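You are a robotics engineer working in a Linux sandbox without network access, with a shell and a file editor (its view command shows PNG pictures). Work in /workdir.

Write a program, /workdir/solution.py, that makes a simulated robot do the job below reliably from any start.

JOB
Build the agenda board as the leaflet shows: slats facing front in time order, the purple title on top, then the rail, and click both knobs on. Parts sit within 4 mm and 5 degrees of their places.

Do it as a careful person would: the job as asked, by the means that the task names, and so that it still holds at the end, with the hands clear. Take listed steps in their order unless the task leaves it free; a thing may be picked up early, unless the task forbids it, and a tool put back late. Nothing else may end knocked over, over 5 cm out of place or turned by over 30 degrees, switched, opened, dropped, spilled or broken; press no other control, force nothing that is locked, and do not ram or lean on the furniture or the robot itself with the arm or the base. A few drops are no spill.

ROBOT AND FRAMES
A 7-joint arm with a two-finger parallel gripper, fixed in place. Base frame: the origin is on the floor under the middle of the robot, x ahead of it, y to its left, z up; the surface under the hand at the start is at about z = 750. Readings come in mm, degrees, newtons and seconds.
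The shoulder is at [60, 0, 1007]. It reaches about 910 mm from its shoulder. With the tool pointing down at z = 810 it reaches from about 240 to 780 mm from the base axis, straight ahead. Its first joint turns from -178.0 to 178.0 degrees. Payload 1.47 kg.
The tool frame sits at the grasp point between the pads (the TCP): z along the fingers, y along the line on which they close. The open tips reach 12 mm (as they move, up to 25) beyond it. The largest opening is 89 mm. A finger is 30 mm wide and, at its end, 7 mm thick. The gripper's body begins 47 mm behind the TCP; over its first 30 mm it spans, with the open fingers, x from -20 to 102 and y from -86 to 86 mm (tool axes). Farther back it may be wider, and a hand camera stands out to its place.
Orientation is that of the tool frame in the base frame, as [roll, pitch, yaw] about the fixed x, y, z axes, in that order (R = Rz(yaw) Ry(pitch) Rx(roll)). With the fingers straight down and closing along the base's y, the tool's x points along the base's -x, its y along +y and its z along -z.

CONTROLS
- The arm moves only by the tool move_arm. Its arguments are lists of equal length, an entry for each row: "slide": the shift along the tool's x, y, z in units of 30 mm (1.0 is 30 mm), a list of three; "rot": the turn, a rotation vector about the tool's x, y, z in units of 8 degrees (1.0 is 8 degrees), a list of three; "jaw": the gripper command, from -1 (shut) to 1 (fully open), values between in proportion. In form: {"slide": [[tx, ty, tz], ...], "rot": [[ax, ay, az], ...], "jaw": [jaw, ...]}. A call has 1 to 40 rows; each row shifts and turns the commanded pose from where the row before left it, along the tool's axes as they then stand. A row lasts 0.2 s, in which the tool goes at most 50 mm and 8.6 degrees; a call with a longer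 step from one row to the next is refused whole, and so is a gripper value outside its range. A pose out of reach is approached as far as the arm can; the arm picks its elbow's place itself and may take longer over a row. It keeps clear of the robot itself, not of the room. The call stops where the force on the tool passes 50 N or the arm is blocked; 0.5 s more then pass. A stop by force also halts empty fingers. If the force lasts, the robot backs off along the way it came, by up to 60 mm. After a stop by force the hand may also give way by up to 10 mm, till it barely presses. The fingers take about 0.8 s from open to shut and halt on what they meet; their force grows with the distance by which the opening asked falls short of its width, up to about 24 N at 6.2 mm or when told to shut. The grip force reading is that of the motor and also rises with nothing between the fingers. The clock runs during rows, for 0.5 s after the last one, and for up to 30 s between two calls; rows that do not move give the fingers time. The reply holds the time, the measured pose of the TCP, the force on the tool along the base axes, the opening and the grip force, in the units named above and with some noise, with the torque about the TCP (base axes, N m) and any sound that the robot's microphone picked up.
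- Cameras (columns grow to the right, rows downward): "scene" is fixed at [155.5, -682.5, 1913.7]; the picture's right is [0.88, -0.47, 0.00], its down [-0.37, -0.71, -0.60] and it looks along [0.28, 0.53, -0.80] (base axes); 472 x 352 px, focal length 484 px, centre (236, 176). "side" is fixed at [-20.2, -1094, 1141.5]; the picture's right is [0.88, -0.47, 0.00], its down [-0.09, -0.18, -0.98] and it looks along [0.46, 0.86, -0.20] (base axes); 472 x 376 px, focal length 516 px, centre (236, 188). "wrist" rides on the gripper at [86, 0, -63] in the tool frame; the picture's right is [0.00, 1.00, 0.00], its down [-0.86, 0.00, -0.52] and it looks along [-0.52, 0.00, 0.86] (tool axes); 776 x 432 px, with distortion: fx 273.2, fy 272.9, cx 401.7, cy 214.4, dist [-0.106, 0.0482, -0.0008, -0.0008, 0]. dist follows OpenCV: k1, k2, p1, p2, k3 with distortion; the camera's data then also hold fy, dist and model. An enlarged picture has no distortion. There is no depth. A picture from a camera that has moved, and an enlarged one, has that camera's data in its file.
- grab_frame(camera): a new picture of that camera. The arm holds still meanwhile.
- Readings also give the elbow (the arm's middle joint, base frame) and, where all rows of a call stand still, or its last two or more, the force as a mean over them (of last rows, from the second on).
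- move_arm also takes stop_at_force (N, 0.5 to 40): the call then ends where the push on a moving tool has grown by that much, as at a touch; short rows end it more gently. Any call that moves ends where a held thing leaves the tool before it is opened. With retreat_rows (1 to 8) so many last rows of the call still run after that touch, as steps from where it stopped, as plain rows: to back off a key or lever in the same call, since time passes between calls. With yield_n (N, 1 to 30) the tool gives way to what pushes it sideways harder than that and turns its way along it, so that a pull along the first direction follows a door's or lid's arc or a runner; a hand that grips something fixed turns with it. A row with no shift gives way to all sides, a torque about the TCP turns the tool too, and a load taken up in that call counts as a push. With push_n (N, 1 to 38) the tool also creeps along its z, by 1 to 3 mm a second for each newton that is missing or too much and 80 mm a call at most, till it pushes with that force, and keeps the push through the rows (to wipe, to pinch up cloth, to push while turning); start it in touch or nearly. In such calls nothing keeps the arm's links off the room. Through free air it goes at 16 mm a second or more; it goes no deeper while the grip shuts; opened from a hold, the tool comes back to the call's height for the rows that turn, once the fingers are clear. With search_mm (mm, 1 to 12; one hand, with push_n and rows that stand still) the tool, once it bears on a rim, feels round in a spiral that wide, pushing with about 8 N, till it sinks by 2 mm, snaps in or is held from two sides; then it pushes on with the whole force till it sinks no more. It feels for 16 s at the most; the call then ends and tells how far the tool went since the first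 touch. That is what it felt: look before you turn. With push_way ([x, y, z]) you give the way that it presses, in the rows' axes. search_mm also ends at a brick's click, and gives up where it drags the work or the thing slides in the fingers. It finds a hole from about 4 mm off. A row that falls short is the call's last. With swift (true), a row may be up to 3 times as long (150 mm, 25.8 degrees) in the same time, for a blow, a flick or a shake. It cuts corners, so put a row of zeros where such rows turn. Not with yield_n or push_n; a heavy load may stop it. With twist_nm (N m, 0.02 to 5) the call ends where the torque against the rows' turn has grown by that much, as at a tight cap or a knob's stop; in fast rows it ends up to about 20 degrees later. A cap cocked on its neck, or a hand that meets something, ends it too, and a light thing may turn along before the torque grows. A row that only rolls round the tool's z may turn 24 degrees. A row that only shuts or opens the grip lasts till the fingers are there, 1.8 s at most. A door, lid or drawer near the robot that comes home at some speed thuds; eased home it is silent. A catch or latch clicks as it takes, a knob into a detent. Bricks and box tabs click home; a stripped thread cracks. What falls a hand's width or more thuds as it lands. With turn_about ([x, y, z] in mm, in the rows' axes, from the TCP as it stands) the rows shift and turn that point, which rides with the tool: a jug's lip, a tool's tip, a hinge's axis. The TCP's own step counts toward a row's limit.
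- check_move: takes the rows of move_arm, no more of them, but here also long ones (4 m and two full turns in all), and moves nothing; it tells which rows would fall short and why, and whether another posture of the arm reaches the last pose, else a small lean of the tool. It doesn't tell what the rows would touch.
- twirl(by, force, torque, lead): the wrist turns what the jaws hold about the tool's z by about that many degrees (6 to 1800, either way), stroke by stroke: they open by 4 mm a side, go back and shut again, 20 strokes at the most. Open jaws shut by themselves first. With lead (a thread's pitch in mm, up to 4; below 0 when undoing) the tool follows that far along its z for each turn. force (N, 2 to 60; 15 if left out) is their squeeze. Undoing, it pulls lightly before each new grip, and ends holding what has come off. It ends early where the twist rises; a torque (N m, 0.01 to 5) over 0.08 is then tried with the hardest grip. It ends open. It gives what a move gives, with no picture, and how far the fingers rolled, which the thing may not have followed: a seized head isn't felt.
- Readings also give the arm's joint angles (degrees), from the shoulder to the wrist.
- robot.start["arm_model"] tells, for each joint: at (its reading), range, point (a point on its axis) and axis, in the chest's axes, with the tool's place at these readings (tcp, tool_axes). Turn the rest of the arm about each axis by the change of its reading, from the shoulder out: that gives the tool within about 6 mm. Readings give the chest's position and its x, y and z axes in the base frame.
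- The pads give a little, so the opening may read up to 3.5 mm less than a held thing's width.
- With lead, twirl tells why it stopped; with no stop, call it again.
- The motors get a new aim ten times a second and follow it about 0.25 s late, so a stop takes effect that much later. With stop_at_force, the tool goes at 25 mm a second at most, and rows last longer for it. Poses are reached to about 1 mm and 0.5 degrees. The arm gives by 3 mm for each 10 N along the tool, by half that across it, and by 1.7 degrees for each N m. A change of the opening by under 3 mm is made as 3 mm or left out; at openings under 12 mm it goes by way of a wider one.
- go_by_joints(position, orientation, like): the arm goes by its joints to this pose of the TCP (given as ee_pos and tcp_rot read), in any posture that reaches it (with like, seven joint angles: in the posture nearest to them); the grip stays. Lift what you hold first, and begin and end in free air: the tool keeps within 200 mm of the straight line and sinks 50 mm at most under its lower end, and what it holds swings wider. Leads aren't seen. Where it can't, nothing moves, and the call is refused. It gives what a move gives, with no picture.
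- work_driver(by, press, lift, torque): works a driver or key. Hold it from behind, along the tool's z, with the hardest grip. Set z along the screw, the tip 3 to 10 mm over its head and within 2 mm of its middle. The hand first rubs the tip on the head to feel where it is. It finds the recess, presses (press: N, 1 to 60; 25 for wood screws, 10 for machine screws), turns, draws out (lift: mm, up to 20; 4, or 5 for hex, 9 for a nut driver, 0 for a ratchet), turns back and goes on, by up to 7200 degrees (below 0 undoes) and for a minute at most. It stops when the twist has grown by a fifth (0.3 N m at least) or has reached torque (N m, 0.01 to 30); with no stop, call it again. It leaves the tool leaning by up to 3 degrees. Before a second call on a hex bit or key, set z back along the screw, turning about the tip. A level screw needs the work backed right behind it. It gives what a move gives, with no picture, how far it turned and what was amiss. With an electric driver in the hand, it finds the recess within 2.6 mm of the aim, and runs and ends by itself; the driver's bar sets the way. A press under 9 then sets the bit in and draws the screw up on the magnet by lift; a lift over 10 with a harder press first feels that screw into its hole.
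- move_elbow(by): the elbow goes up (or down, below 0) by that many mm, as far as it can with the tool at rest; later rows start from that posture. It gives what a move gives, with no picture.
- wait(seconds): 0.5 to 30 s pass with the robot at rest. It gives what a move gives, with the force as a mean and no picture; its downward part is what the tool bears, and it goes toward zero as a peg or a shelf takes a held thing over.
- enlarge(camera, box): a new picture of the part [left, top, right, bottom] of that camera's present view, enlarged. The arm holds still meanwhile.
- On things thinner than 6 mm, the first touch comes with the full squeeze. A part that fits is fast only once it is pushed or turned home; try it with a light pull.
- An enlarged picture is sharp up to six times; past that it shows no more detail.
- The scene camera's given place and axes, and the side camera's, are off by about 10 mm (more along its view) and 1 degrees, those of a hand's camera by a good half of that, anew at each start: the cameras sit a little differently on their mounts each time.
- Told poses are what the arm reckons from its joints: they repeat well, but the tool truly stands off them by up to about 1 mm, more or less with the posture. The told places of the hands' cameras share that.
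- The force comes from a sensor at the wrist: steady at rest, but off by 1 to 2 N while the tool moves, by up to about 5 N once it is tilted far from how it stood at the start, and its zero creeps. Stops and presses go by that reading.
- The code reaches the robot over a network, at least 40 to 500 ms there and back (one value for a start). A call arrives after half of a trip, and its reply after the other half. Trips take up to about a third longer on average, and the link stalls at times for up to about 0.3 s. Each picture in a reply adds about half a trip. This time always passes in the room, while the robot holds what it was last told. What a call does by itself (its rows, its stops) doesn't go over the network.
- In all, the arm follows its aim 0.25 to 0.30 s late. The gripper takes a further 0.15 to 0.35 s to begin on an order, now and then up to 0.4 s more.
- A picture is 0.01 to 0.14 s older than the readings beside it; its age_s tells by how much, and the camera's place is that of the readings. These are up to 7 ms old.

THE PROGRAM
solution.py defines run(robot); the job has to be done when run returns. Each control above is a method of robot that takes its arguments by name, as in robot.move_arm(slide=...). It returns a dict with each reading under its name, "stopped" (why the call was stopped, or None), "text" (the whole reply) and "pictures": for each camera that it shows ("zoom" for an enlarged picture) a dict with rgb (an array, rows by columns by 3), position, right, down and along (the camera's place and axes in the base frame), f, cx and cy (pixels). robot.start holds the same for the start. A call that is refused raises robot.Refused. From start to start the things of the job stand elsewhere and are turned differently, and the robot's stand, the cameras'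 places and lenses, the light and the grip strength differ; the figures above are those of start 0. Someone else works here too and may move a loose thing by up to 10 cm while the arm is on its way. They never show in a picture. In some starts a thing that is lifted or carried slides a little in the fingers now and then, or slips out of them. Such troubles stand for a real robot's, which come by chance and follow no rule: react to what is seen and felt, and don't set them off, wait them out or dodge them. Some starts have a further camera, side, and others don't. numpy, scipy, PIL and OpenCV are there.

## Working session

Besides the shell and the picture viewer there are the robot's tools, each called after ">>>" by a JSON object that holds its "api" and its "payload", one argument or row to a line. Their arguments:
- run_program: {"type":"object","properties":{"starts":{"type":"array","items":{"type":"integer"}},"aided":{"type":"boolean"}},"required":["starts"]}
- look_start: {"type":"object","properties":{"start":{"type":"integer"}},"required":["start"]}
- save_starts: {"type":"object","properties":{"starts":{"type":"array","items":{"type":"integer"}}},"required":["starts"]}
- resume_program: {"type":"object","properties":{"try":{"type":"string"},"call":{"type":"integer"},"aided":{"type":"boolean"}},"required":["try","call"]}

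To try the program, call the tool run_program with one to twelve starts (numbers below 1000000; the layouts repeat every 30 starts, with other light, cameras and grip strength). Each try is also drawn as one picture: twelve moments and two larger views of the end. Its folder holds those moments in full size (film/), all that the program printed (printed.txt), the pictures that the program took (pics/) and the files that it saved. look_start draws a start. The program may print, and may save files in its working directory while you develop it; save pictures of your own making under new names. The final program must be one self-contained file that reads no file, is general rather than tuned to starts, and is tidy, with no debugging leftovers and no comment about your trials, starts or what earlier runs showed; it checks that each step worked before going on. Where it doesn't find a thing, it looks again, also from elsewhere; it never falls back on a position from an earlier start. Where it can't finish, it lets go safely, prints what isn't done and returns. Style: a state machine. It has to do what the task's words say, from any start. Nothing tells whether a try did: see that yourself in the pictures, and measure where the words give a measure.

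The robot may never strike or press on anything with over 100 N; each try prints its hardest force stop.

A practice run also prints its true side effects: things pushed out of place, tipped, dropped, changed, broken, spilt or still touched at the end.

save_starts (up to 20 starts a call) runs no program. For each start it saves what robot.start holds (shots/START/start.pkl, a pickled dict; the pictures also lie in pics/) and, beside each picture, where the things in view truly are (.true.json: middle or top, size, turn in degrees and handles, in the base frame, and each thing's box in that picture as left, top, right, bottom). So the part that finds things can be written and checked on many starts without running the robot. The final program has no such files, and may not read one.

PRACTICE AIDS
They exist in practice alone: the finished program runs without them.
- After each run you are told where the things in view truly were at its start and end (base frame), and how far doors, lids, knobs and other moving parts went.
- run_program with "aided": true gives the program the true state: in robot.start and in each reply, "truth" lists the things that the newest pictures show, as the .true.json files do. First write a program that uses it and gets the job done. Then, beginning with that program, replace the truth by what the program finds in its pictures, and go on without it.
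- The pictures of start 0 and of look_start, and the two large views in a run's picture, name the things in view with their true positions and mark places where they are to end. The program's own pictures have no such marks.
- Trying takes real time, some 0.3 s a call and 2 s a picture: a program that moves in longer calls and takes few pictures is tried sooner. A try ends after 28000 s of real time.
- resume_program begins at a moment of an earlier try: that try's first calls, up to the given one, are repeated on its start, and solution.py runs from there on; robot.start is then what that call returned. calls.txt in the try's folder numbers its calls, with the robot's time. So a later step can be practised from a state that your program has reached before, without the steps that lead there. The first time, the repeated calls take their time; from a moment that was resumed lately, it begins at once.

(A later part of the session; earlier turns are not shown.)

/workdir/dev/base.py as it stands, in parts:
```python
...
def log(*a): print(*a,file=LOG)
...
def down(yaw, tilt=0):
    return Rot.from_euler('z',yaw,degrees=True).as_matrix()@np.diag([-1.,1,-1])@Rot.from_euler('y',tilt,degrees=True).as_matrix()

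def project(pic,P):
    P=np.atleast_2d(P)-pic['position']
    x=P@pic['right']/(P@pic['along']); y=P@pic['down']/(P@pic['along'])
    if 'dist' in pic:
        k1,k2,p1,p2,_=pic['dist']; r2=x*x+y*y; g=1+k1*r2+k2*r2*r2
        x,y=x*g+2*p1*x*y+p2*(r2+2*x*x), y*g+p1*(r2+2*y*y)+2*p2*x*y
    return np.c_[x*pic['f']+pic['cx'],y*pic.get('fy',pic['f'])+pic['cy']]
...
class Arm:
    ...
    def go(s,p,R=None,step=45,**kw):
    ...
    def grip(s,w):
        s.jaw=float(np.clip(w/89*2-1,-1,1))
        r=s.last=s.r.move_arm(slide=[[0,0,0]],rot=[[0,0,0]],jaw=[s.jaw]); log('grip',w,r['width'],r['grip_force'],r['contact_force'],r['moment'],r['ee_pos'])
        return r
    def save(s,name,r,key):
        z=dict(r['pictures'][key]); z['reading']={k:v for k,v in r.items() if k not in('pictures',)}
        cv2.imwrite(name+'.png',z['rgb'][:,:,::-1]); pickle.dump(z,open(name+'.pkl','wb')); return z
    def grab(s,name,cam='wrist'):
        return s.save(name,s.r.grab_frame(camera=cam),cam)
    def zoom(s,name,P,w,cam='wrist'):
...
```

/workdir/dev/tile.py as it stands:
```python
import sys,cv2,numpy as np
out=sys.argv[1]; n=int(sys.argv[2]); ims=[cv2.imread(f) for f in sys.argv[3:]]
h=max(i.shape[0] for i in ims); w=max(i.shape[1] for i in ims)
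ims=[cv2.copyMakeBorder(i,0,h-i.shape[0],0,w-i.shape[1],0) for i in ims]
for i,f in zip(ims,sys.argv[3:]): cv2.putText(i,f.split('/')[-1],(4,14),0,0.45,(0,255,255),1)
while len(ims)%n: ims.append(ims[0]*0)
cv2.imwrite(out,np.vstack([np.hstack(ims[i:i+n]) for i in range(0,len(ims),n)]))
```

View /workdir/tmp/a.png

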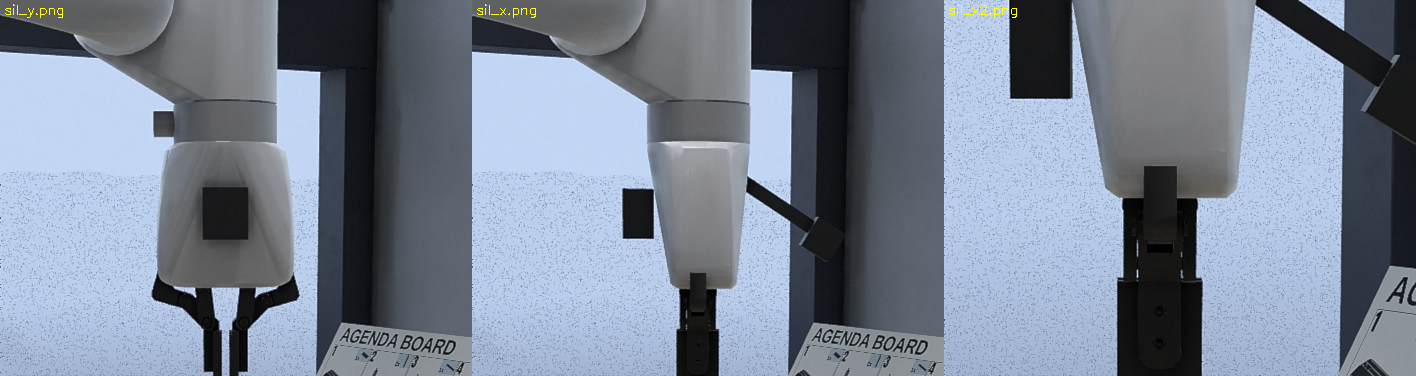

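View /workdir/tmp/b.png

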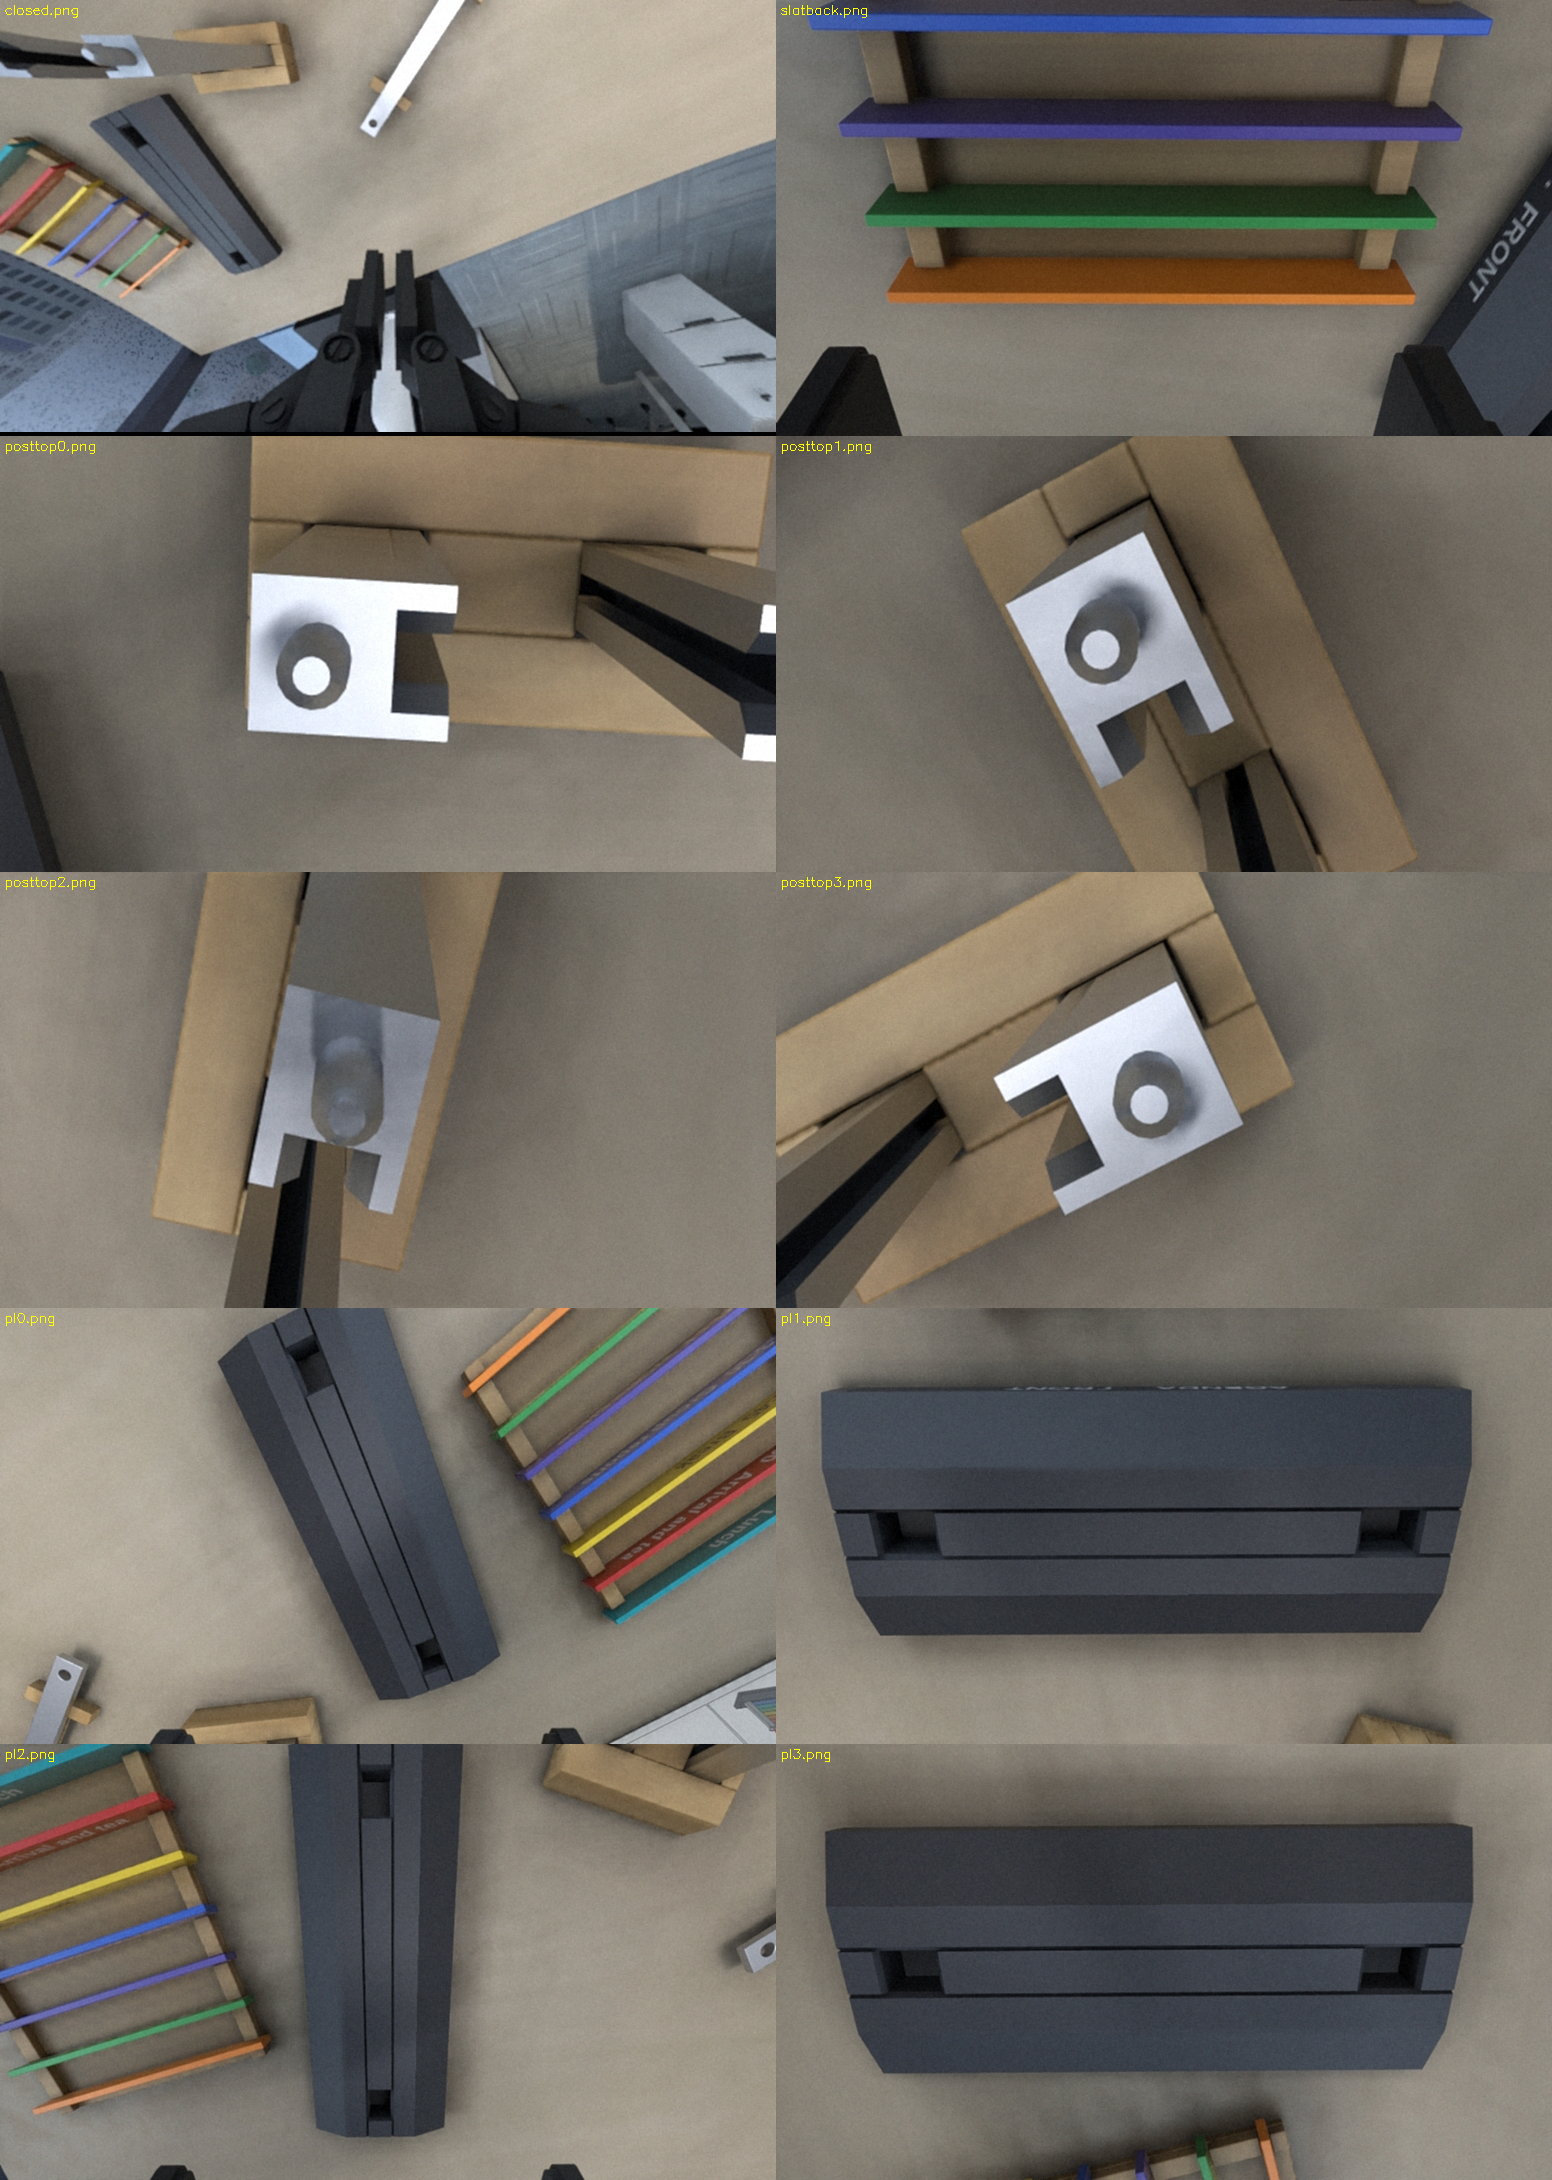

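```bash
cd /workdir; cat > dev/meas.py <<'E'
import numpy as np, cv2, pickle
from scipy.spatial.transform import Rotation as Rot
from scipy.optimize import least_squares
from scipy.ndimage import map_coordinates
np.set_printoptions(precision=2,suppress=True,linewidth=200)
def nudge(v):
    T=np.eye(4); T[:3,:3]=Rot.from_rotvec(v[3:6],degrees=True).as_matrix(); T[:3,3]=v[:3]; return T
def frame(p,yaw=0): return nudge([*p,0,0,yaw])
def app(T,P): return np.asarray(P,float)@T[:3,:3].T+T[:3,3]
class Pic:
    def __init__(s,f):
        d=pickle.load(open(f,'rb')); s.d=d; s.name=f.split('/')[-1]
        s.rgb=d['rgb']; s.T=np.eye(4); s.T[:3,:3]=Rot.from_matrix(np.c_[d['right'],d['down'],d['along']]).as_matrix(); s.T[:3,3]=d['position']
        s.im=cv2.GaussianBlur(np.log(d['rgb'].astype(np.float32)+25),(0,0),0.8)
    def proj(s,P,m,df=0):
        Q=app(np.linalg.inv(s.T@nudge(m)),P); d=s.d
        x,y=Q[...,0]/Q[...,2],Q[...,1]/Q[...,2]
        if 'dist' in d:
            k1,k2,p1,p2,_=d['dist']; r2=x*x+y*y; g=1+k1*r2+k2*r2*r2
            x,y=x*g+2*p1*x*y+p2*(r2+2*x*x), y*g+p1*(r2+2*y*y)+2*p2*x*y
        return np.stack([x*d['f']*(1+df)+d['cx']-.5,y*d.get('fy',d['f'])*(1+df)+d['cy']-.5],-1)
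    def eye(s,m): return (s.T@nudge(m))[:3,3]
    def ortho(s,T,m,xr,yr,res):
        X,Y=np.meshgrid(np.arange(*xr,res),np.arange(*yr,res))
        uv=s.proj(app(T,np.stack([X,Y,0*X],-1)),m).astype(np.float32)
        return cv2.remap(s.rgb,uv[...,0],uv[...,1],cv2.INTER_CUBIC)
def prism(poly,axis,lo,hi):
    """edges (a,b,n1,n2) of a ccw polygon extruded along axis"""
    def e(p,t):
        v=np.zeros(3); v[(axis+1)%3],v[(axis+2)%3],v[axis]=p[0],p[1],t; return v
    poly=np.array(poly,float); n=len(poly); out=[]
    N=[]
    for i in range(n):
        d=poly[(i+1)%n]-poly[i]; d=d/np.linalg.norm(d); N.append(e([d[1],-d[0]],0))
    for i in range(n):
        p,q=poly[i],poly[(i+1)%n]
        out+= [[e(p,lo),e(q,lo),N[i],e([0,0],-1)],[e(p,hi),e(q,hi),N[i],e([0,0],1)],[e(p,lo),e(p,hi),N[i],N[i-1]]]
    return np.array(out)
def fit(x0,sig,lay,pics,reaches,draw=None,step=8):
    """lay(x,k)-> mount, df, edges(world Nx2x3) ; vis via lay(x,k,True)"""
    x=np.array(x0,float); x0=x.copy(); sig=np.array(sig,float)
    for reach in reaches:
        obs=[]
        for k,pc in enumerate(pics):
            m,df,E,vis=lay(x,k,pc)
            uv=pc.proj(E,m,df); L=np.linalg.norm(uv[:,1]-uv[:,0],axis=1)
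            idx=[];fr=[]
            for i in np.nonzero(vis)[0]:
                n=int(min(L[i],2000)/step)
                if n<1: continue
                idx+=[i]*n; fr+=list((np.arange(n)+1)/(n+1))
            idx=np.array(idx); fr=np.array(fr)[:,None]
            P=E[idx,0]*(1-fr)+E[idx,1]*fr; q=pc.proj(P,m,df); t=pc.proj(P+1e-3*(E[idx,1]-E[idx,0]),m,df)-q; t/=np.linalg.norm(t,axis=1)[:,None]; nr=t[:,::-1]*[1,-1]
            H,W=pc.rgb.shape[:2]; ok=(q[:,0]>reach)&(q[:,0]<W-reach)&(q[:,1]>reach)&(q[:,1]<H-reach)
            idx,fr,q,t,nr=idx[ok],fr[ok],q[ok],t[ok],nr[ok]
            S=np.arange(-reach-1,reach+1.01,0.5)
            G=(q[:,None,None]+S[None,:,None,None]*nr[:,None,None]+np.arange(-3,4)[None,None,:,None]*t[:,None,None])
            pr=np.stack([map_coordinates(pc.im[...,c],[G[...,1],G[...,0]],order=1,mode='nearest').mean(2) for c in range(3)],-1)
            g=np.linalg.norm(pr[:,2:]-pr[:,:-2],axis=-1); S=S[1:-1]
            pk=(g[:,1:-1]>=g[:,:-2])&(g[:,1:-1]>=g[:,2:])
            j=np.argmax(pk*g[:,1:-1]*np.exp(-S[1:-1]**2/reach**2),1)+1; r=np.arange(len(j))
            a,b,c=g[r,j-1],g[r,j],g[r,j+1]; off=S[j]+0.25*(a-c)/np.minimum(a-2*b+c,-1e-9)
            ok=(b>0.025)&pk[r,j-1]
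            obs.append((idx[ok],fr[ok],(q+off[:,None]*nr)[ok],nr[ok]))
        def res(x):
            out=[]
            for k,pc in enumerate(pics):
                m,df,E,_=lay(x,k,pc); idx,fr,q,nr=obs[k]
                out.append(((pc.proj(E[idx,0]*(1-fr)+E[idx,1]*fr,m,df)-q)*nr).sum(1))
            return out
        def f(x):
            r=np.concatenate(res(x)); c=max(0.7,reach/5)
            return np.r_[np.sign(r)*np.sqrt(np.log1p((r/c)**2))*c*0.5,(x-x0)/sig]
        x=least_squares(f,x,max_nfev=12,x_scale=np.minimum(sig,1)).x
    print('med res',np.array([np.median(abs(r)) for r in res(x)]))
    if draw:
        ims=[]
        for k,pc in enumerate(pics):
            im=(255*(pc.rgb[:432,:776,::-1]/255.)**.6).astype(np.uint8); m,df,E,vis=lay(x,k,pc)
            for u in pc.proj(E[vis],m,df): cv2.line(im,tuple((u[0]*16).astype(int)),tuple((u[1]*16).astype(int)),(0,255,0),1,cv2.LINE_AA,4)
            ims.append(im)
        if len(ims)%2: ims.append(ims[0]*0)
        cv2.imwrite(draw,np.vstack([np.hstack(ims[i:i+2]) for i in range(0,len(ims),2)]))
    return x
E
cat > dev/m1.py <<'E'
from meas import *
D='../runs/006_start0/'
pics=[Pic(D+f'pl{k}.pkl') for k in range(4)]
def lay(x,k,pc):
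    m=x[:6]; T=frame([x[6],x[7],x[9]],x[8]); h1,w2=x[10:12]
    E=prism([[-55,0],[55,0],[55,h1],[w2,36],[-w2,36],[-55,h1]],0,-135,135)
    e=app(np.linalg.inv(T),pc.eye(m))-E[:,0]
    f1=(e*E[:,2]).sum(1)>0; f2=(e*E[:,3]).sum(1)>0
    if len(x)>13: T=frame(x[13+3*k:16+3*k])@T
    return m,x[12],app(T,E[:,:2]),f1^f2
x=fit([0]*6+[499,106,172,750,18,27,0],[5,5,5,.6,.6,.6,1,1,1,.01,5,5,1e-6],lay,pics,[25,18,12,8,5,3,3])
print(x)
x=fit(x,[5,5,5,.6,.6,.6,1,1,1,3,5,5,1e-2],lay,pics,[3,3]); print(x,x[12])
x[9]=750;x[12]=0
x=fit(np.r_[x,[0]*12],[5,5,5,.6,.6,.6,1,1,1,.01,5,5,1e-6]+[.3]*12,lay,pics,[5,3,3],'../tmp/a.png'); print(x)
np.save('../tmp/x6.npy',x)
T=frame([x[6],x[7],786],x[8])
ims=[Pic(D+f'sock{k}.pkl').ortho(T,x[:6],(80,140),(-20,20),0.1) for k in range(4)]
ims=[(255*(i/255.)**.5).astype(np.uint8) for i in ims]
for i in ims:
    for a in range(0,600,50): cv2.line(i,(a,0),(a,8),(255,255,0)); cv2.putText(i,str(80+a//10),(a,20),0,.35,(255,255,0))
    for a in range(0,400,50): cv2.line(i,(0,a),(8,a),(255,255,0)); cv2.putText(i,str(-20+a//10),(10,a+4),0,.35,(255,255,0))
cv2.imwrite('../tmp/b.png',np.vstack([np.hstack(ims[:2]),np.hstack(ims[2:])])[:,:,::-1])
E
cd dev; time python3 m1.py
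```

```text
med res [0.13 0.15 0.21 0.16]
[  4.34  -0.09  -4.54  -0.26   0.41   0.13 498.71 105.49 172.28 750.    19.82  28.2   -0.  ]
med res [0.17 0.16 0.19 0.16]
[  4.37   0.35  -6.2   -0.29   0.42   0.08 498.71 105.49 172.32 751.18  19.84  28.23   0.  ] 0.0021013201822141494
med res [0.26 0.13 0.14 0.15]
[  4.09  -0.55  -4.62  -0.34   0.47   0.08 498.73 105.56 172.34 750.    19.83  28.2    0.     0.02   0.13   0.1   -0.04  -0.15  -0.     0.03   0.09   0.05  -0.    -0.06  -0.13]
real	0m3.566s
user	0m4.198s
sys	0m0.201s
```

View /workdir/tmp/b.png

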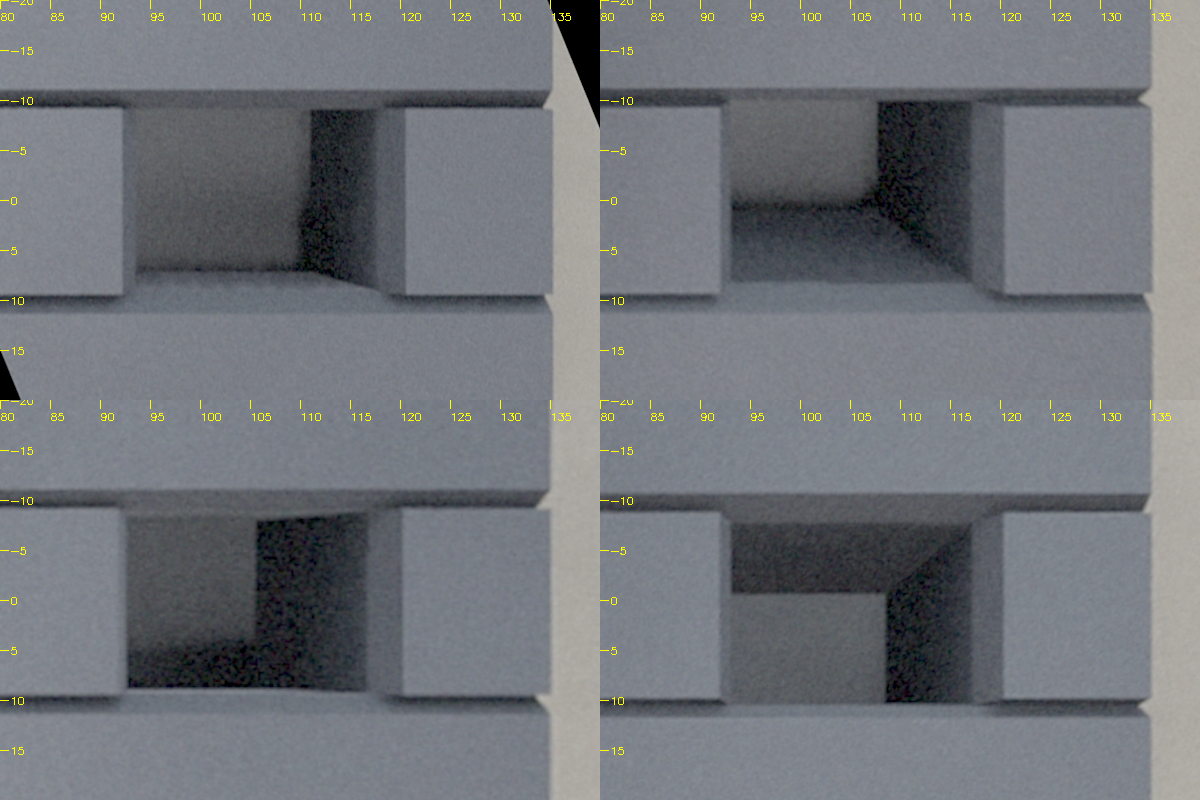

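```bash
cd /workdir/dev; cat > m2.py <<'E'
from meas import *
D='../runs/006_start0/'
m=np.load('../tmp/x6.npy')[:6]
pics=[Pic(D+f'posttop{k}.pkl') for k in range(4)]
def ring(r,z,c=(0,0),n=16):
    a=np.linspace(0,2*np.pi,n+1); P=np.c_[c[0]+r*np.cos(a),c[1]+r*np.sin(a),z+0*a]; return np.stack([P[:-1],P[1:]],1)
def lay(x,k,pc):
    T=frame(x[10+3*k:13+3*k])@frame([x[0],x[1],x[2]],x[3]); gx,gw,px,pz,pr,W=x[4:10]
    P=np.array([[-12,-W,0],[12,-W,0],[12,-gw,0],[gx,-gw,0],[gx,gw,0],[12,gw,0],[12,W,0],[-12,W,0],[-12,-W,0.]])
    E=np.stack([P[:-1],P[1:]],1); E=np.r_[E,ring(pr,pz,(px,0),10)] if USE else E
    return m,0,app(T,E),np.ones(len(E),bool)
USE=False
x=fit([617,-56,954,-113,5,6,-4,18,2,9]+[0]*12,[1,1,3,1,2,2,2,2,1,1]+[.3]*12,lay,pics,[25,18,12,8,5,3,3],step=4); print(x)
USE=True; x[7]=972-x[2]
x=fit(x,[1,1,3,1,2,2,2,2,1,1]+[.3]*12,lay,pics,[16,12,8,5,3,3],'../tmp/a.png',step=4); print(x)
def grid(i,x0,y0,res,st=5):
    i=(255*(i/255.)**.7).astype(np.uint8)
    for a in range(0,i.shape[1],int(st/res)): cv2.line(i,(a,0),(a,8),(255,255,0)); cv2.putText(i,str(round(x0+a*res)),(a,20),0,.35,(255,255,0))
    for a in range(0,i.shape[0],int(st/res)): cv2.line(i,(0,a),(8,a),(255,255,0)); cv2.putText(i,str(round(y0+a*res)),(10,a+4),0,.35,(255,255,0))
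    return i
T=frame(x[:3],x[3])
ims=[grid(pics[k].ortho(frame(x[10+3*k:13+3*k])@T,m,(-20,20),(-15,15),0.1),-20,-15,.1) for k in (0,1,3)]
D='../runs/005_start0/'
pics=[Pic(D+'rail1.pkl')]
def lay(x,k,pc):
    T=frame([x[0],x[1],x[2]],x[3]); P=np.array([[-124,-11,0],[124,-11,0],[124,11,0],[-124,11,0],[-124,-11,0.]])
    E=np.r_[np.stack([P[:-1],P[1:]],1),ring(x[5],0,(x[4],0),12),ring(x[5],0,(-x[4],0),12)]
    return m,0,app(T,E),np.ones(len(E),bool)
y=fit([523,-277,772,-62,110,5],[1,1,1,1,3,2],lay,pics,[8,5,3,3],step=3); print(y)
r2=grid(Pic(D+'rail2.pkl').ortho(frame(y[:3],y[3]),m,(-130,-90),(-15,15),0.1),-130,-15,.1)
p1=Pic(D+'post1.pkl'); S=T@nudge([-4,0,0,90,0,0])
s1=grid(p1.ortho(S,m,(-20,20),(-5,25),0.1),-20,-5,.1)
S=T@nudge([12,0,0,0,0,0])@nudge([0,0,0,0,0,90])@nudge([0,0,0,90,0,0])
s2=grid(Pic('../runs/006_start0/posttop1.pkl').ortho(S,m,(-20,20),(-25,5),0.1),-20,-25,.1)
cv2.imwrite('../tmp/b.png',np.vstack([np.hstack(ims),np.hstack([r2,s1,s2])])[:,:,::-1])
E
python3 m2.py
```

```text
med res [0.13 0.06 0.12 0.07]
[ 617.38  -56.62  953.87 -113.36    5.08    5.9    -4.     18.      2.      9.04    0.36   -0.59   -0.04    0.43    0.05    0.04   -0.19    0.38    0.01   -0.56    0.1    -0.02]
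med res [0.1  0.05 0.11 0.08]
[ 617.39  -56.6   954.18 -113.35    5.06    5.89   -4.01   18.42    2.1     9.02    0.37   -0.64   -0.05    0.45    0.04    0.07   -0.19    0.45    0.03   -0.6     0.1    -0.04]
med res [0.42]
[ 522.29 -277.35  771.14  -61.82  110.31    5.26]
```

View /workdir/tmp/b.png

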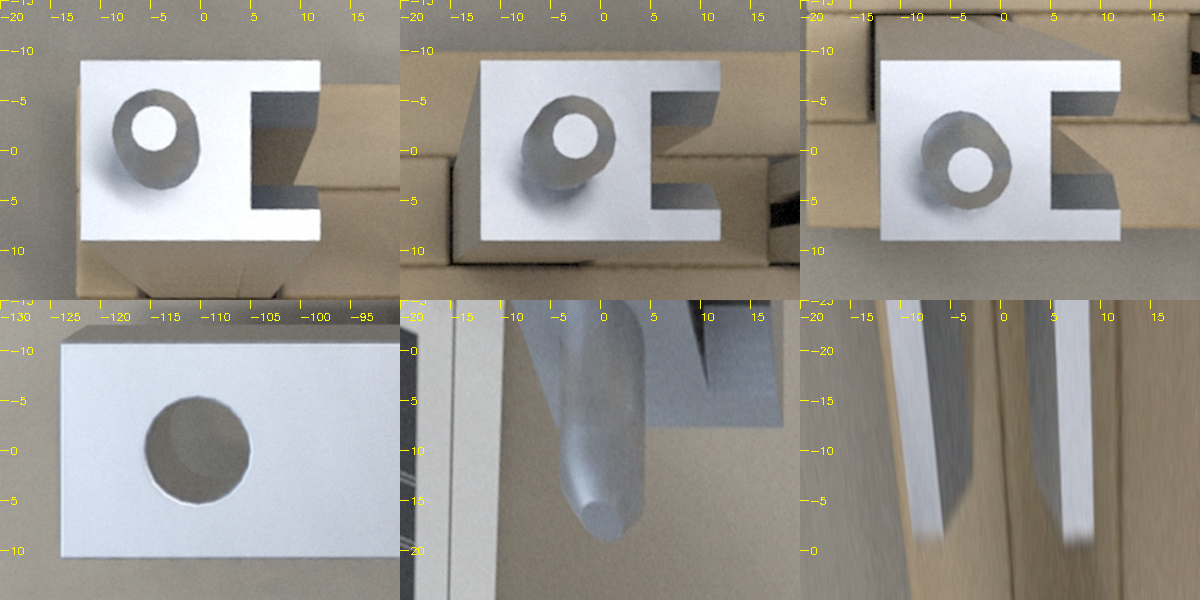

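```bash
cd /workdir/dev; cat > layouts.py <<'E'
import json,glob,numpy as np
def layout(s):
    th={}
    for f in glob.glob(f'/workdir/shots/{s%30}/pics/*.true.json'):
        for t in json.load(open(f))['things']: th[(t['name'],tuple(t['centre']))]=t
    L={}
    for (n,c),t in sorted(th.items()): L.setdefault(n,[]).append((np.array(c),t['yaw']))
    return L
E
cat > reach.py <<'E'
from layouts import *
S=np.array([60,0,1007.])
def reach(p,z):
    d=S-(p-247*z); a=d@z; return np.hypot(np.linalg.norm(d-a*z)-76,a)
def u(a): return np.array([np.cos(np.radians(a)),np.sin(np.radians(a)),0])
UP=np.array([0,0,1.])
H=np.array([[110,75],[95,50],[-56,84],[-56,122],[-38,160],[38,160],[-38,200],[38,200],[-15,-25],[15,-25]])
for s in range(30):
    L=layout(s); pc,py=L['agenda plinth'][0]; out=[]
    for k,n in enumerate('blue teal green yellow orange red purple'.split()):
        c,y=L[n+' slat'][0]; best=None
        for side in (0,180):
            for t in range(-25,26,5):
                tr=np.radians(t); ss=H[:,0]*np.cos(tr)-H[:,1]*np.sin(tr); hh=H[:,0]*np.sin(tr)+H[:,1]*np.cos(tr)
                low=hh<972+12-(821+24*k); lo,hi=max(-65,-86-ss[low].min()),min(65,86-ss[low].max())
                if lo>hi: continue
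                for off in np.linspace(lo,hi,7):
                    def r(c,y,z):
                        e=u(y+side); return reach(c*[1,1,0]+e*off+UP*z,e*np.sin(tr)-UP*np.cos(tr))
                    m=max(r(c,y,791),r(c,y,830),r(pc,py,1005))
                    cost=max(m,625)+abs(t)*.1+abs(off)*.02
                    if best is None or cost<best[0]: best=(cost,m,side,t,off)
        if best[3] or best[1]>625: out.append(f'{n}:{best[1]:.0f}/{best[2]}/t{best[3]}/o{best[4]:.0f}')
    ps=[]
    for c,y in L['grooved post']:
        ps.append(f"{reach(c*[1,1,0]+UP*995,-UP):.0f}")
    so=[f"{reach(pc*[1,1,0]+sg*106*u(py)+UP*995,-UP):.0f}" for sg in(1,-1)]
    kn=[f"{reach(c,-UP):.0f}" for c,y in L['black knob']]
    print(s,'py',py,'posts',ps,'sock',so,'knob',kn,' '.join(out))
E
python3 reach.py | tr -d "'"
```

```text
0 py 172.0 posts [524, 538] sock [365, 530] knob [658, 670] 
1 py 175.0 posts [604, 632] sock [410, 574] knob [459, 662] teal:648/180/t25/o16
2 py -177.0 posts [595, 617] sock [516, 694] knob [546, 607] 
3 py -22.0 posts [596, 601] sock [606, 485] knob [580, 670] teal:619/180/t5/o-17
4 py 171.0 posts [607, 615] sock [449, 619] knob [650, 690] 
5 py 134.0 posts [595, 629] sock [400, 483] knob [609, 652] teal:651/180/t25/o16 red:622/180/t5/o-65
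6 py 59.0 posts [680, 694] sock [583, 446] knob [594, 580] teal:624/180/t10/o-9
7 py -7.0 posts [544, 555] sock [648, 473] knob [475, 630] teal:641/0/t-25/o-45
8 py 18.0 posts [575, 595] sock [562, 380] knob [515, 590] teal:609/180/t25/o16
9 py -161.0 posts [549, 577] sock [300, 457] knob [606, 658] teal:616/180/t25/o16
10 py 3.0 posts [669, 686] sock [609, 428] knob [581, 625] 
11 py 179.0 posts [550, 581] sock [412, 598] knob [598, 553] teal:635/180/t25/o16 red:625/180/t10/o0
12 py 146.0 posts [717, 737] sock [442, 585] knob [510, 645] teal:620/180/t25/o16
13 py -39.0 posts [553, 565] sock [633, 524] knob [509, 629] teal:626/180/t10/o-10
14 py 61.0 posts [630, 637] sock [570, 416] knob [590, 570] teal:624/180/t25/o16
15 py -175.0 posts [600, 603] sock [332, 505] knob [541, 663] teal:625/180/t25/o16
16 py 4.0 posts [657, 670] sock [508, 335] knob [582, 657] 
17 py -172.0 posts [553, 541] sock [374, 551] knob [546, 588] teal:711/180/t0/o-24 yellow:643/180/t0/o-24 red:677/180/t5/o0
18 py -12.0 posts [657, 664] sock [668, 514] knob [445, 444] teal:634/180/t10/o-9
19 py -5.0 posts [655, 667] sock [566, 386] knob [531, 724] 
20 py 1.0 posts [606, 618] sock [636, 447] knob [640, 636] teal:624/180/t5/o-17
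21 py 165.0 posts [615, 625] sock [514, 690] knob [651, 692] teal:620/180/t10/o-9
22 py -8.0 posts [642, 680] sock [557, 394] knob [518, 564] 
23 py 147.0 posts [547, 570] sock [434, 555] knob [508, 525] 
24 py -108.0 posts [540, 573] sock [366, 431] knob [539, 568] 
25 py 152.0 posts [573, 593] sock [395, 506] knob [454, 507] teal:647/180/t25/o16 red:619/180/t5/o-65
26 py 151.0 posts [571, 577] sock [427, 574] knob [510, 680] 
27 py -8.0 posts [655, 693] sock [576, 398] knob [502, 553] 
28 py -169.0 posts [732, 720] sock [412, 594] knob [610, 692] teal:642/180/t25/o16
29 py -93.0 posts [627, 668] sock [449, 466] knob [498, 536] 
```

```bash
cd /workdir; cat dev/base.py > solution.py; cat >> solution.py <<'E'
def u(a): return np.array([np.cos(np.radians(a)),np.sin(np.radians(a)),0])
UP=np.array([0,0,1.])
def run(robot):
    a=Arm(robot)
    PC=np.array([498.72,105.52,0]); PY=172.3
    B=np.array([617.4,-56.6,0])+30*u(-113.35)
    def down_by(d,f):
        r=a.go(a.p-UP*d,step=5,stop_at_force=f); log('   ',r['text'].replace('\n',' | ')[:160], [ (k,v) for k,v in r.items() if 'sound' in k or 'hear' in k]); return r
    a.go([450,100,1100],down(-60))
    # post 1 : close along local x, tilt 20
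    P=B-30*u(-113.35)
    a.grip(42)
    a.go(P+UP*1030,down(-203.35,20)); a.grab('p1_pre'); a.zoom('p1_prez',P+UP*954,150)
    a.go(P+UP*942); a.grip(0); a.grab('p1_grip')
    a.go(P+UP*1000); a.grab('p1_lift')
    S=PC-106*u(PY)
    a.go(S+UP*990,down(-203.35-74.35,20)); a.zoom('p1_over',S+UP*830,260)
    down_by(52,6); a.grip(42); a.go(a.p+UP*80)
    P=B+30*u(-113.35)
    a.go(P+UP*1030,down(-113.35,0)); a.grab('p2_pre')
    a.go(P+UP*940); a.grip(0); a.go(P+UP*1000); a.grab('p2_lift')
    S=PC+106*u(PY)
    a.go([400,-50,1000],down(-150)); a.go(S+UP*990,down(-187.7)); a.zoom('p2_over',S+UP*830,260)
    down_by(52,6); a.grip(42); a.go(a.p+UP*90)
    a.grab('both')
    # slat
    C=np.array([540,317,0.]); Y=-81.4
    a.grip(20)
    a.go(C+UP*1020,down(Y)); a.go(C+UP*880); a.grab('s_pre')
    a.go(C+27*u(Y)+UP*791); a.grab('s_down'); a.grip(0); a.grab('s_grip')
    a.go(a.p+UP*40); a.grab('s_lift'); a.zoom('s_end',a.p-73*u(Y)*-1-UP*11,130)
    a.go(a.p*[1,1,0]+UP*1015); a.go(PC+27*u(PY)+UP*1015,down(PY-360)); a.grab('s_over')
    a.go(PC+27*u(PY)+UP*995); a.grab('s_over2'); a.zoom('s_side',PC+UP*930,130,'side')
    down_by(30,4); a.grab('s_in'); down_by(150,6); a.zoom('s_side2',PC+UP*870,130,'side'); a.grip(16); a.go(a.p*[1,1,0]+UP*1030); a.grab('s_done')
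    # rack drag
    C=np.array([439,302,0.])
    a.go(C+UP*1020,down(Y)); a.grip(20); a.go(C+UP*791); a.grip(0)
    for i in range(3): a.go(a.p-8*u(Y+90),step=4,stop_at_force=12)
    a.grip(20); a.go(a.p*[1,1,0]+UP*1030)
    # rail
    C=np.array([522.6,-277.2,0]); Y=-61.8
    a.grip(45); a.go([400,-50,1030],down(-150)); a.go(C+UP*900,down(Y-180)); a.go(C-25*u(Y-180)+UP*786); a.grip(0); a.go(a.p+UP*50); a.grab('r_lift')
    a.go([420,-200,1020]); a.go(PC-25*u(PY)+UP*1005,down(PY-360)); a.grab('r_over'); down_by(40,5); a.grip(45); a.go(a.p+UP*60); a.grab('r_done')
    C=np.array([702,-355,0.])
    a.go([450,-250,1030],down(-206,0)); a.go(C+UP*850,down(-206,20)); a.grab('k_pre'); a.zoom('k_prez',C+UP*765,130); a.go(C+UP*778); a.grip(0); a.go(a.p+UP*50); a.grab('k_lift')
    a.go([520,-280,1030]); a.zoom('k_side',a.p,80,'side')
    S=PC-110*u(PY)
    a.go(S+UP*1015,down(-170,20)); a.grab('k_over'); down_by(32,25); a.grab('k_on'); a.grip(45); a.go(a.p+UP*60); a.zoom('k_done',S+UP*970,200); a.zoom('k_side2',S+UP*960,80,'side')
E
```

```text
(no output)
```

>>> {"api": "run_program", "payload": {
  "starts": [0]
}}

```text
start 0: the program ran to its end; ended at 151 s after 93 calls; force stops 0; side effects: none; picture: runs/007_start0/film.png
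truly, at the start (base frame, mm): agenda plinth middle [499.0, 106.0, 768.0], turned 172.0 degrees; grooved post middle [617.0, -56.0, 864.0], turned -113.0 degrees; grooved post middle [593.0, -112.0, 864.0], turned 67.0 degrees; blue slat middle [540.0, 317.0, 768.0], turned -81.0 degrees; teal slat middle [641.0, 332.0, 768.0], turned -81.0 degrees; green slat middle [473.0, 307.0, 768.0], turned -81.0 degrees; yellow slat middle [574.0, 322.0, 768.0], turned -81.0 degrees; orange slat middle [439.0, 302.0, 768.0], turned -81.0 degrees; red slat middle [607.0, 327.0, 768.0], turned -81.0 degrees; purple slat middle [506.0, 312.0, 768.0], turned -81.0 degrees; top rail middle [523.0, -277.0, 768.0], turned -62.0 degrees; black knob middle [746.0, -294.0, 763.0], turned 177.0 degrees; black knob middle [702.0, -355.0, 763.0], turned -126.0 degrees; slat rack middle [540.0, 317.0, 757.0], turned -81.0 degrees
truly, at the end (base frame, mm): agenda plinth middle [499.0, 106.0, 768.0], turned 172.0 degrees; grooved post middle [604.0, 92.0, 866.0], turned 172.0 degrees; grooved post middle [394.0, 120.0, 866.0], turned -8.0 degrees; blue slat middle [484.0, 117.0, 798.0], turned 166.0 degrees; teal slat middle [620.0, 329.0, 768.0], turned -82.0 degrees; green slat middle [452.0, 304.0, 768.0], turned -82.0 degrees; yellow slat middle [553.0, 319.0, 768.0], turned -82.0 degrees; orange slat middle [418.0, 299.0, 768.0], turned -82.0 degrees; red slat middle [587.0, 324.0, 768.0], turned -82.0 degrees; purple slat middle [486.0, 309.0, 768.0], turned -82.0 degrees; top rail middle [498.0, 106.0, 959.0], turned -8.0 degrees; black knob middle [746.0, -294.0, 763.0], turned 177.0 degrees; black knob middle [608.0, 91.0, 977.0], turned -90.0 degrees; post block middle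 [605.0, -84.0, 768.0], turned -113.0 degrees; agenda board leaflet middle [883.0, 170.0, 883.0], turned -86.0 degrees; slat rack middle [519.0, 314.0, 757.0], turned -82.0 degrees
```

```bash
cd /workdir/runs/007_start0; grep -B1 -A1 -E '^(grip 0|    )' log.txt | grep -v '^--' | sed 's/, / /g; s/\[[^]]*\]$//' | cut -c1-170; sed -n '/go.*\[4[0-3].*791/p' log.txt | cut -c1-150; python3 ../../dev/tile.py ../../tmp/a.png 2 p1_grip.png p1_over.png p2_lift.png both.png s_pre.png s_lift.png s_over2.png s_done.png
```

```text
go 11.2 [617.4 -56.6 942. ] [618.1 -56.9 943.1] [179.9 -20.2 -23.3] None [-0.1 -0.5 0.4] [0.06 0.01 0.03] 41.6 
grip 0 24.1 23.5 [-0.3 -0.4 -0.1] [0.04 -0.05 0.03] 
go 15.2 [ 617.4  -56.6 1000. ] [617.6 -56.4 1000.4] [179.9 -20.1 -23.2] None [-0.2 -0.3 -0.9] [0.04 -0.02 0.02] 24.1 
go 22.6 [603.8  91.3 938. ] [604.4 91.1 944.2] [180.0 -20.2 -97.9] stopped in row 11: the force on the tool changed by as much as was asked; the commanded pose now lies o
    time: 22.6 | ee_pos: [604.4 91.1 944.2] | tcp_rot: [180.0 -20.2 -97.9] | contact_force: [-0.7 0.3 0.8] | moment: [0.0 -0.03 0.02] | width: 24.1 | grip_f 
grip 42 41.6 0.1 [-0.5 0.0 0.4] [0.01 -0.07 0.02] 
go 32.7 [ 593.6 -111.7  940. ] [594.3 -111.8 938.6] [-179.9 -0.5 66.8] None [-0.4 0.0 -0.6] [0.0 -0.05 0.01] 41.6 
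grip 0 17.9 23.5 [-0.1 0.2 -0.1] [-0.03 -0.04 0.01] 
go 36.5 [ 593.6 -111.7 1000. ] [593.9 -111.8 998.9] [180.0 -0.5 66.8] None [0.0 -0.3 -0.5] [0.03 0.01 0.0] 17.9 
go 46.3 [393.7 119.7 938. ] [394.7 118.6 940.9] [-179.7 0.0 -7.5] stopped in row 11: the force on the tool changed by as much as was asked; the commanded pose now lies on
    time: 46.3 | ee_pos: [394.7 118.6 940.9] | tcp_rot: [-179.7 0.0 -7.5] | contact_force: [0.3 -0.3 0.4] | moment: [0.02 -0.1 0.0] | width: 17.9 | grip_for 
grip 42 41.6 0.0 [-0.3 0.0 0.3] [0.0 -0.02 0.01] 
go 60.2 [544.  290.3 791. ] [543.2 291.9 791.5] [-179.9 0.0 98.4] None [0.1 -0.1 0.2] [0.01 0.02 0.0] 19.6 
grip 0 4.8 22.7 [0.4 0.0 0.1] [0.02 0.01 0.02] 
go 64.3 [544.  290.3 831. ] [543.1 291.4 831.1] [-180.0 0.0 98.4] None [-0.4 -0.2 -0.1] [0.02 -0.04 0.01] 4.8 
go 75.5 [472.  109.1 965. ] [471.7 110.4 989.9] [179.7 0.0 -7.7] stopped in row 3: the force on the tool changed by as much as was asked; the commanded pose now lies on t
    time: 75.5 | ee_pos: [471.7 110.4 989.9] | tcp_rot: [179.7 0.0 -7.7] | contact_force: [-0.3 -0.3 -0.1] | moment: [0.04 -0.03 0.0] | width: 4.8 | grip_fo 
go 77.7 [471.7 110.4 839.9] [471.7 110.4 982.6] [179.8 0.6 -7.7] stopped in row 4: the force on the tool changed by as much as was asked; the commanded pose now lies on t
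    time: 77.7 | ee_pos: [471.7 110.4 982.6] | tcp_rot: [179.8 0.6 -7.7] | contact_force: [-0.6 -0.3 -0.1] | moment: [0.04 -0.06 -0.01] | width: 4.8 | grip_ 
grip 16 16.0 0.0 [-0.4 -0.3 -0.2] [0.06 -0.04 0.0] 
go 88.9 [439. 302. 791.] [441.4 302.0 792.4] [179.6 0.0 98.5] None [-0.4 0.3 0.1] [-0.02 -0.05 0.0] 20.0 
grip 0 4.8 22.5 [-0.7 -0.3 0.0] [0.03 -0.04 -0.01] 
go 91.9 [431.1 300.8 791. ] [433.5 301.5 791.7] [179.4 0.0 98.4] None [1.7 0.5 0.5] [0.02 -0.08 -0.04] 4.8 
go 108.2 [ 534.4 -299.2  786. ] [536.5 -298.6 787.0] [-179.5 -0.1 -61.8] None [-0.1 0.1 -0.4] [-0.01 0.0 0.01] 44.9 
grip 0 22.0 24.0 [-0.5 -0.1 0.1] [-0.02 -0.02 0.01] 
go 112.1 [ 534.4 -299.2  836. ] [534.8 -299.4 835.9] [-179.6 -0.2 -61.8] None [-0.3 -0.1 -1.5] [-0.02 -0.04 0.01] 22.0 
go 120.7 [523.5 102.2 965. ] [523.9 101.9 978.4] [-179.8 -0.6 -7.8] stopped in row 8: the force on the tool changed by as much as was asked; the commanded pose now lies o
    time: 120.7 | ee_pos: [523.9 101.9 978.4] | tcp_rot: [-179.8 -0.6 -7.8] | contact_force: [0.0 -0.5 0.9] | moment: [0.07 0.21 0.01] | width: 22.0 | grip_ 
grip 45 45.6 0.1 [0.1 -0.3 -0.3] [0.03 0.03 0.01] 
go 132.5 [ 702. -355.  778.] [701.2 -355.4 779.7] [179.7 -20.0 -25.8] None [-0.1 -0.3 0.0] [0.04 -0.01 0.03] 45.6 
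grip 0 24.4 23.4 [-0.5 -0.2 1.2] [0.04 -0.02 0.03] 
go 136.8 [ 702. -355.  828.] [701.8 -355.3 827.8] [179.7 -19.9 -25.9] None [-0.3 -0.7 -0.9] [0.08 -0.07 0.04] 24.4 
go 146.2 [607.7  90.8 983. ] [608.8 90.9 993.2] [-179.9 -20.9 9.7] None [-0.7 -0.2 12.8] [0.01 0.07 0.02] 24.4 
    time: 146.2 | ee_pos: [608.8 90.9 993.2] | tcp_rot: [-179.9 -20.9 9.7] | contact_force: [-0.7 -0.2 12.8] | moment: [0.01 0.07 0.02] | width: 24.4 | grip 
grip 45 45.2 0.0 [-0.3 -0.1 0.0] [0.02 -0.03 0.01] 
go 88.9 [439. 302. 791.] [441.4, 302.0, 792.4] [179.6, 0.0, 98.5] None [-0.4, 0.3, 0.1] [-0.02, -0.05, 0.0] 20.0 [17.9, 19.9, 20.7, 124.7, -12.0, 36.9
go 91.9 [431.1 300.8 791. ] [433.5, 301.5, 791.7] [179.4, 0.0, 98.4] None [1.7, 0.5, 0.5] [0.02, -0.08, -0.04] 4.8 [18.1, 18.9, 21.0, 126.4, -11.9, 36
go 93.3 [423.2 299.6 791. ] [425.6, 299.7, 791.5] [179.5, 0.0, 98.4] None [1.7, 0.3, 0.2] [0.01, -0.06, -0.05] 4.8 [18.0, 17.8, 21.3, 128.0, -11.5, 35
go 94.6 [415.3 298.4 791. ] [417.4, 298.4, 791.7] [179.5, 0.0, 98.4] None [2.0, -0.3, 0.3] [0.04, -0.04, -0.02] 4.8 [18.1, 16.7, 21.6, 129.6, -11.2, 3
```

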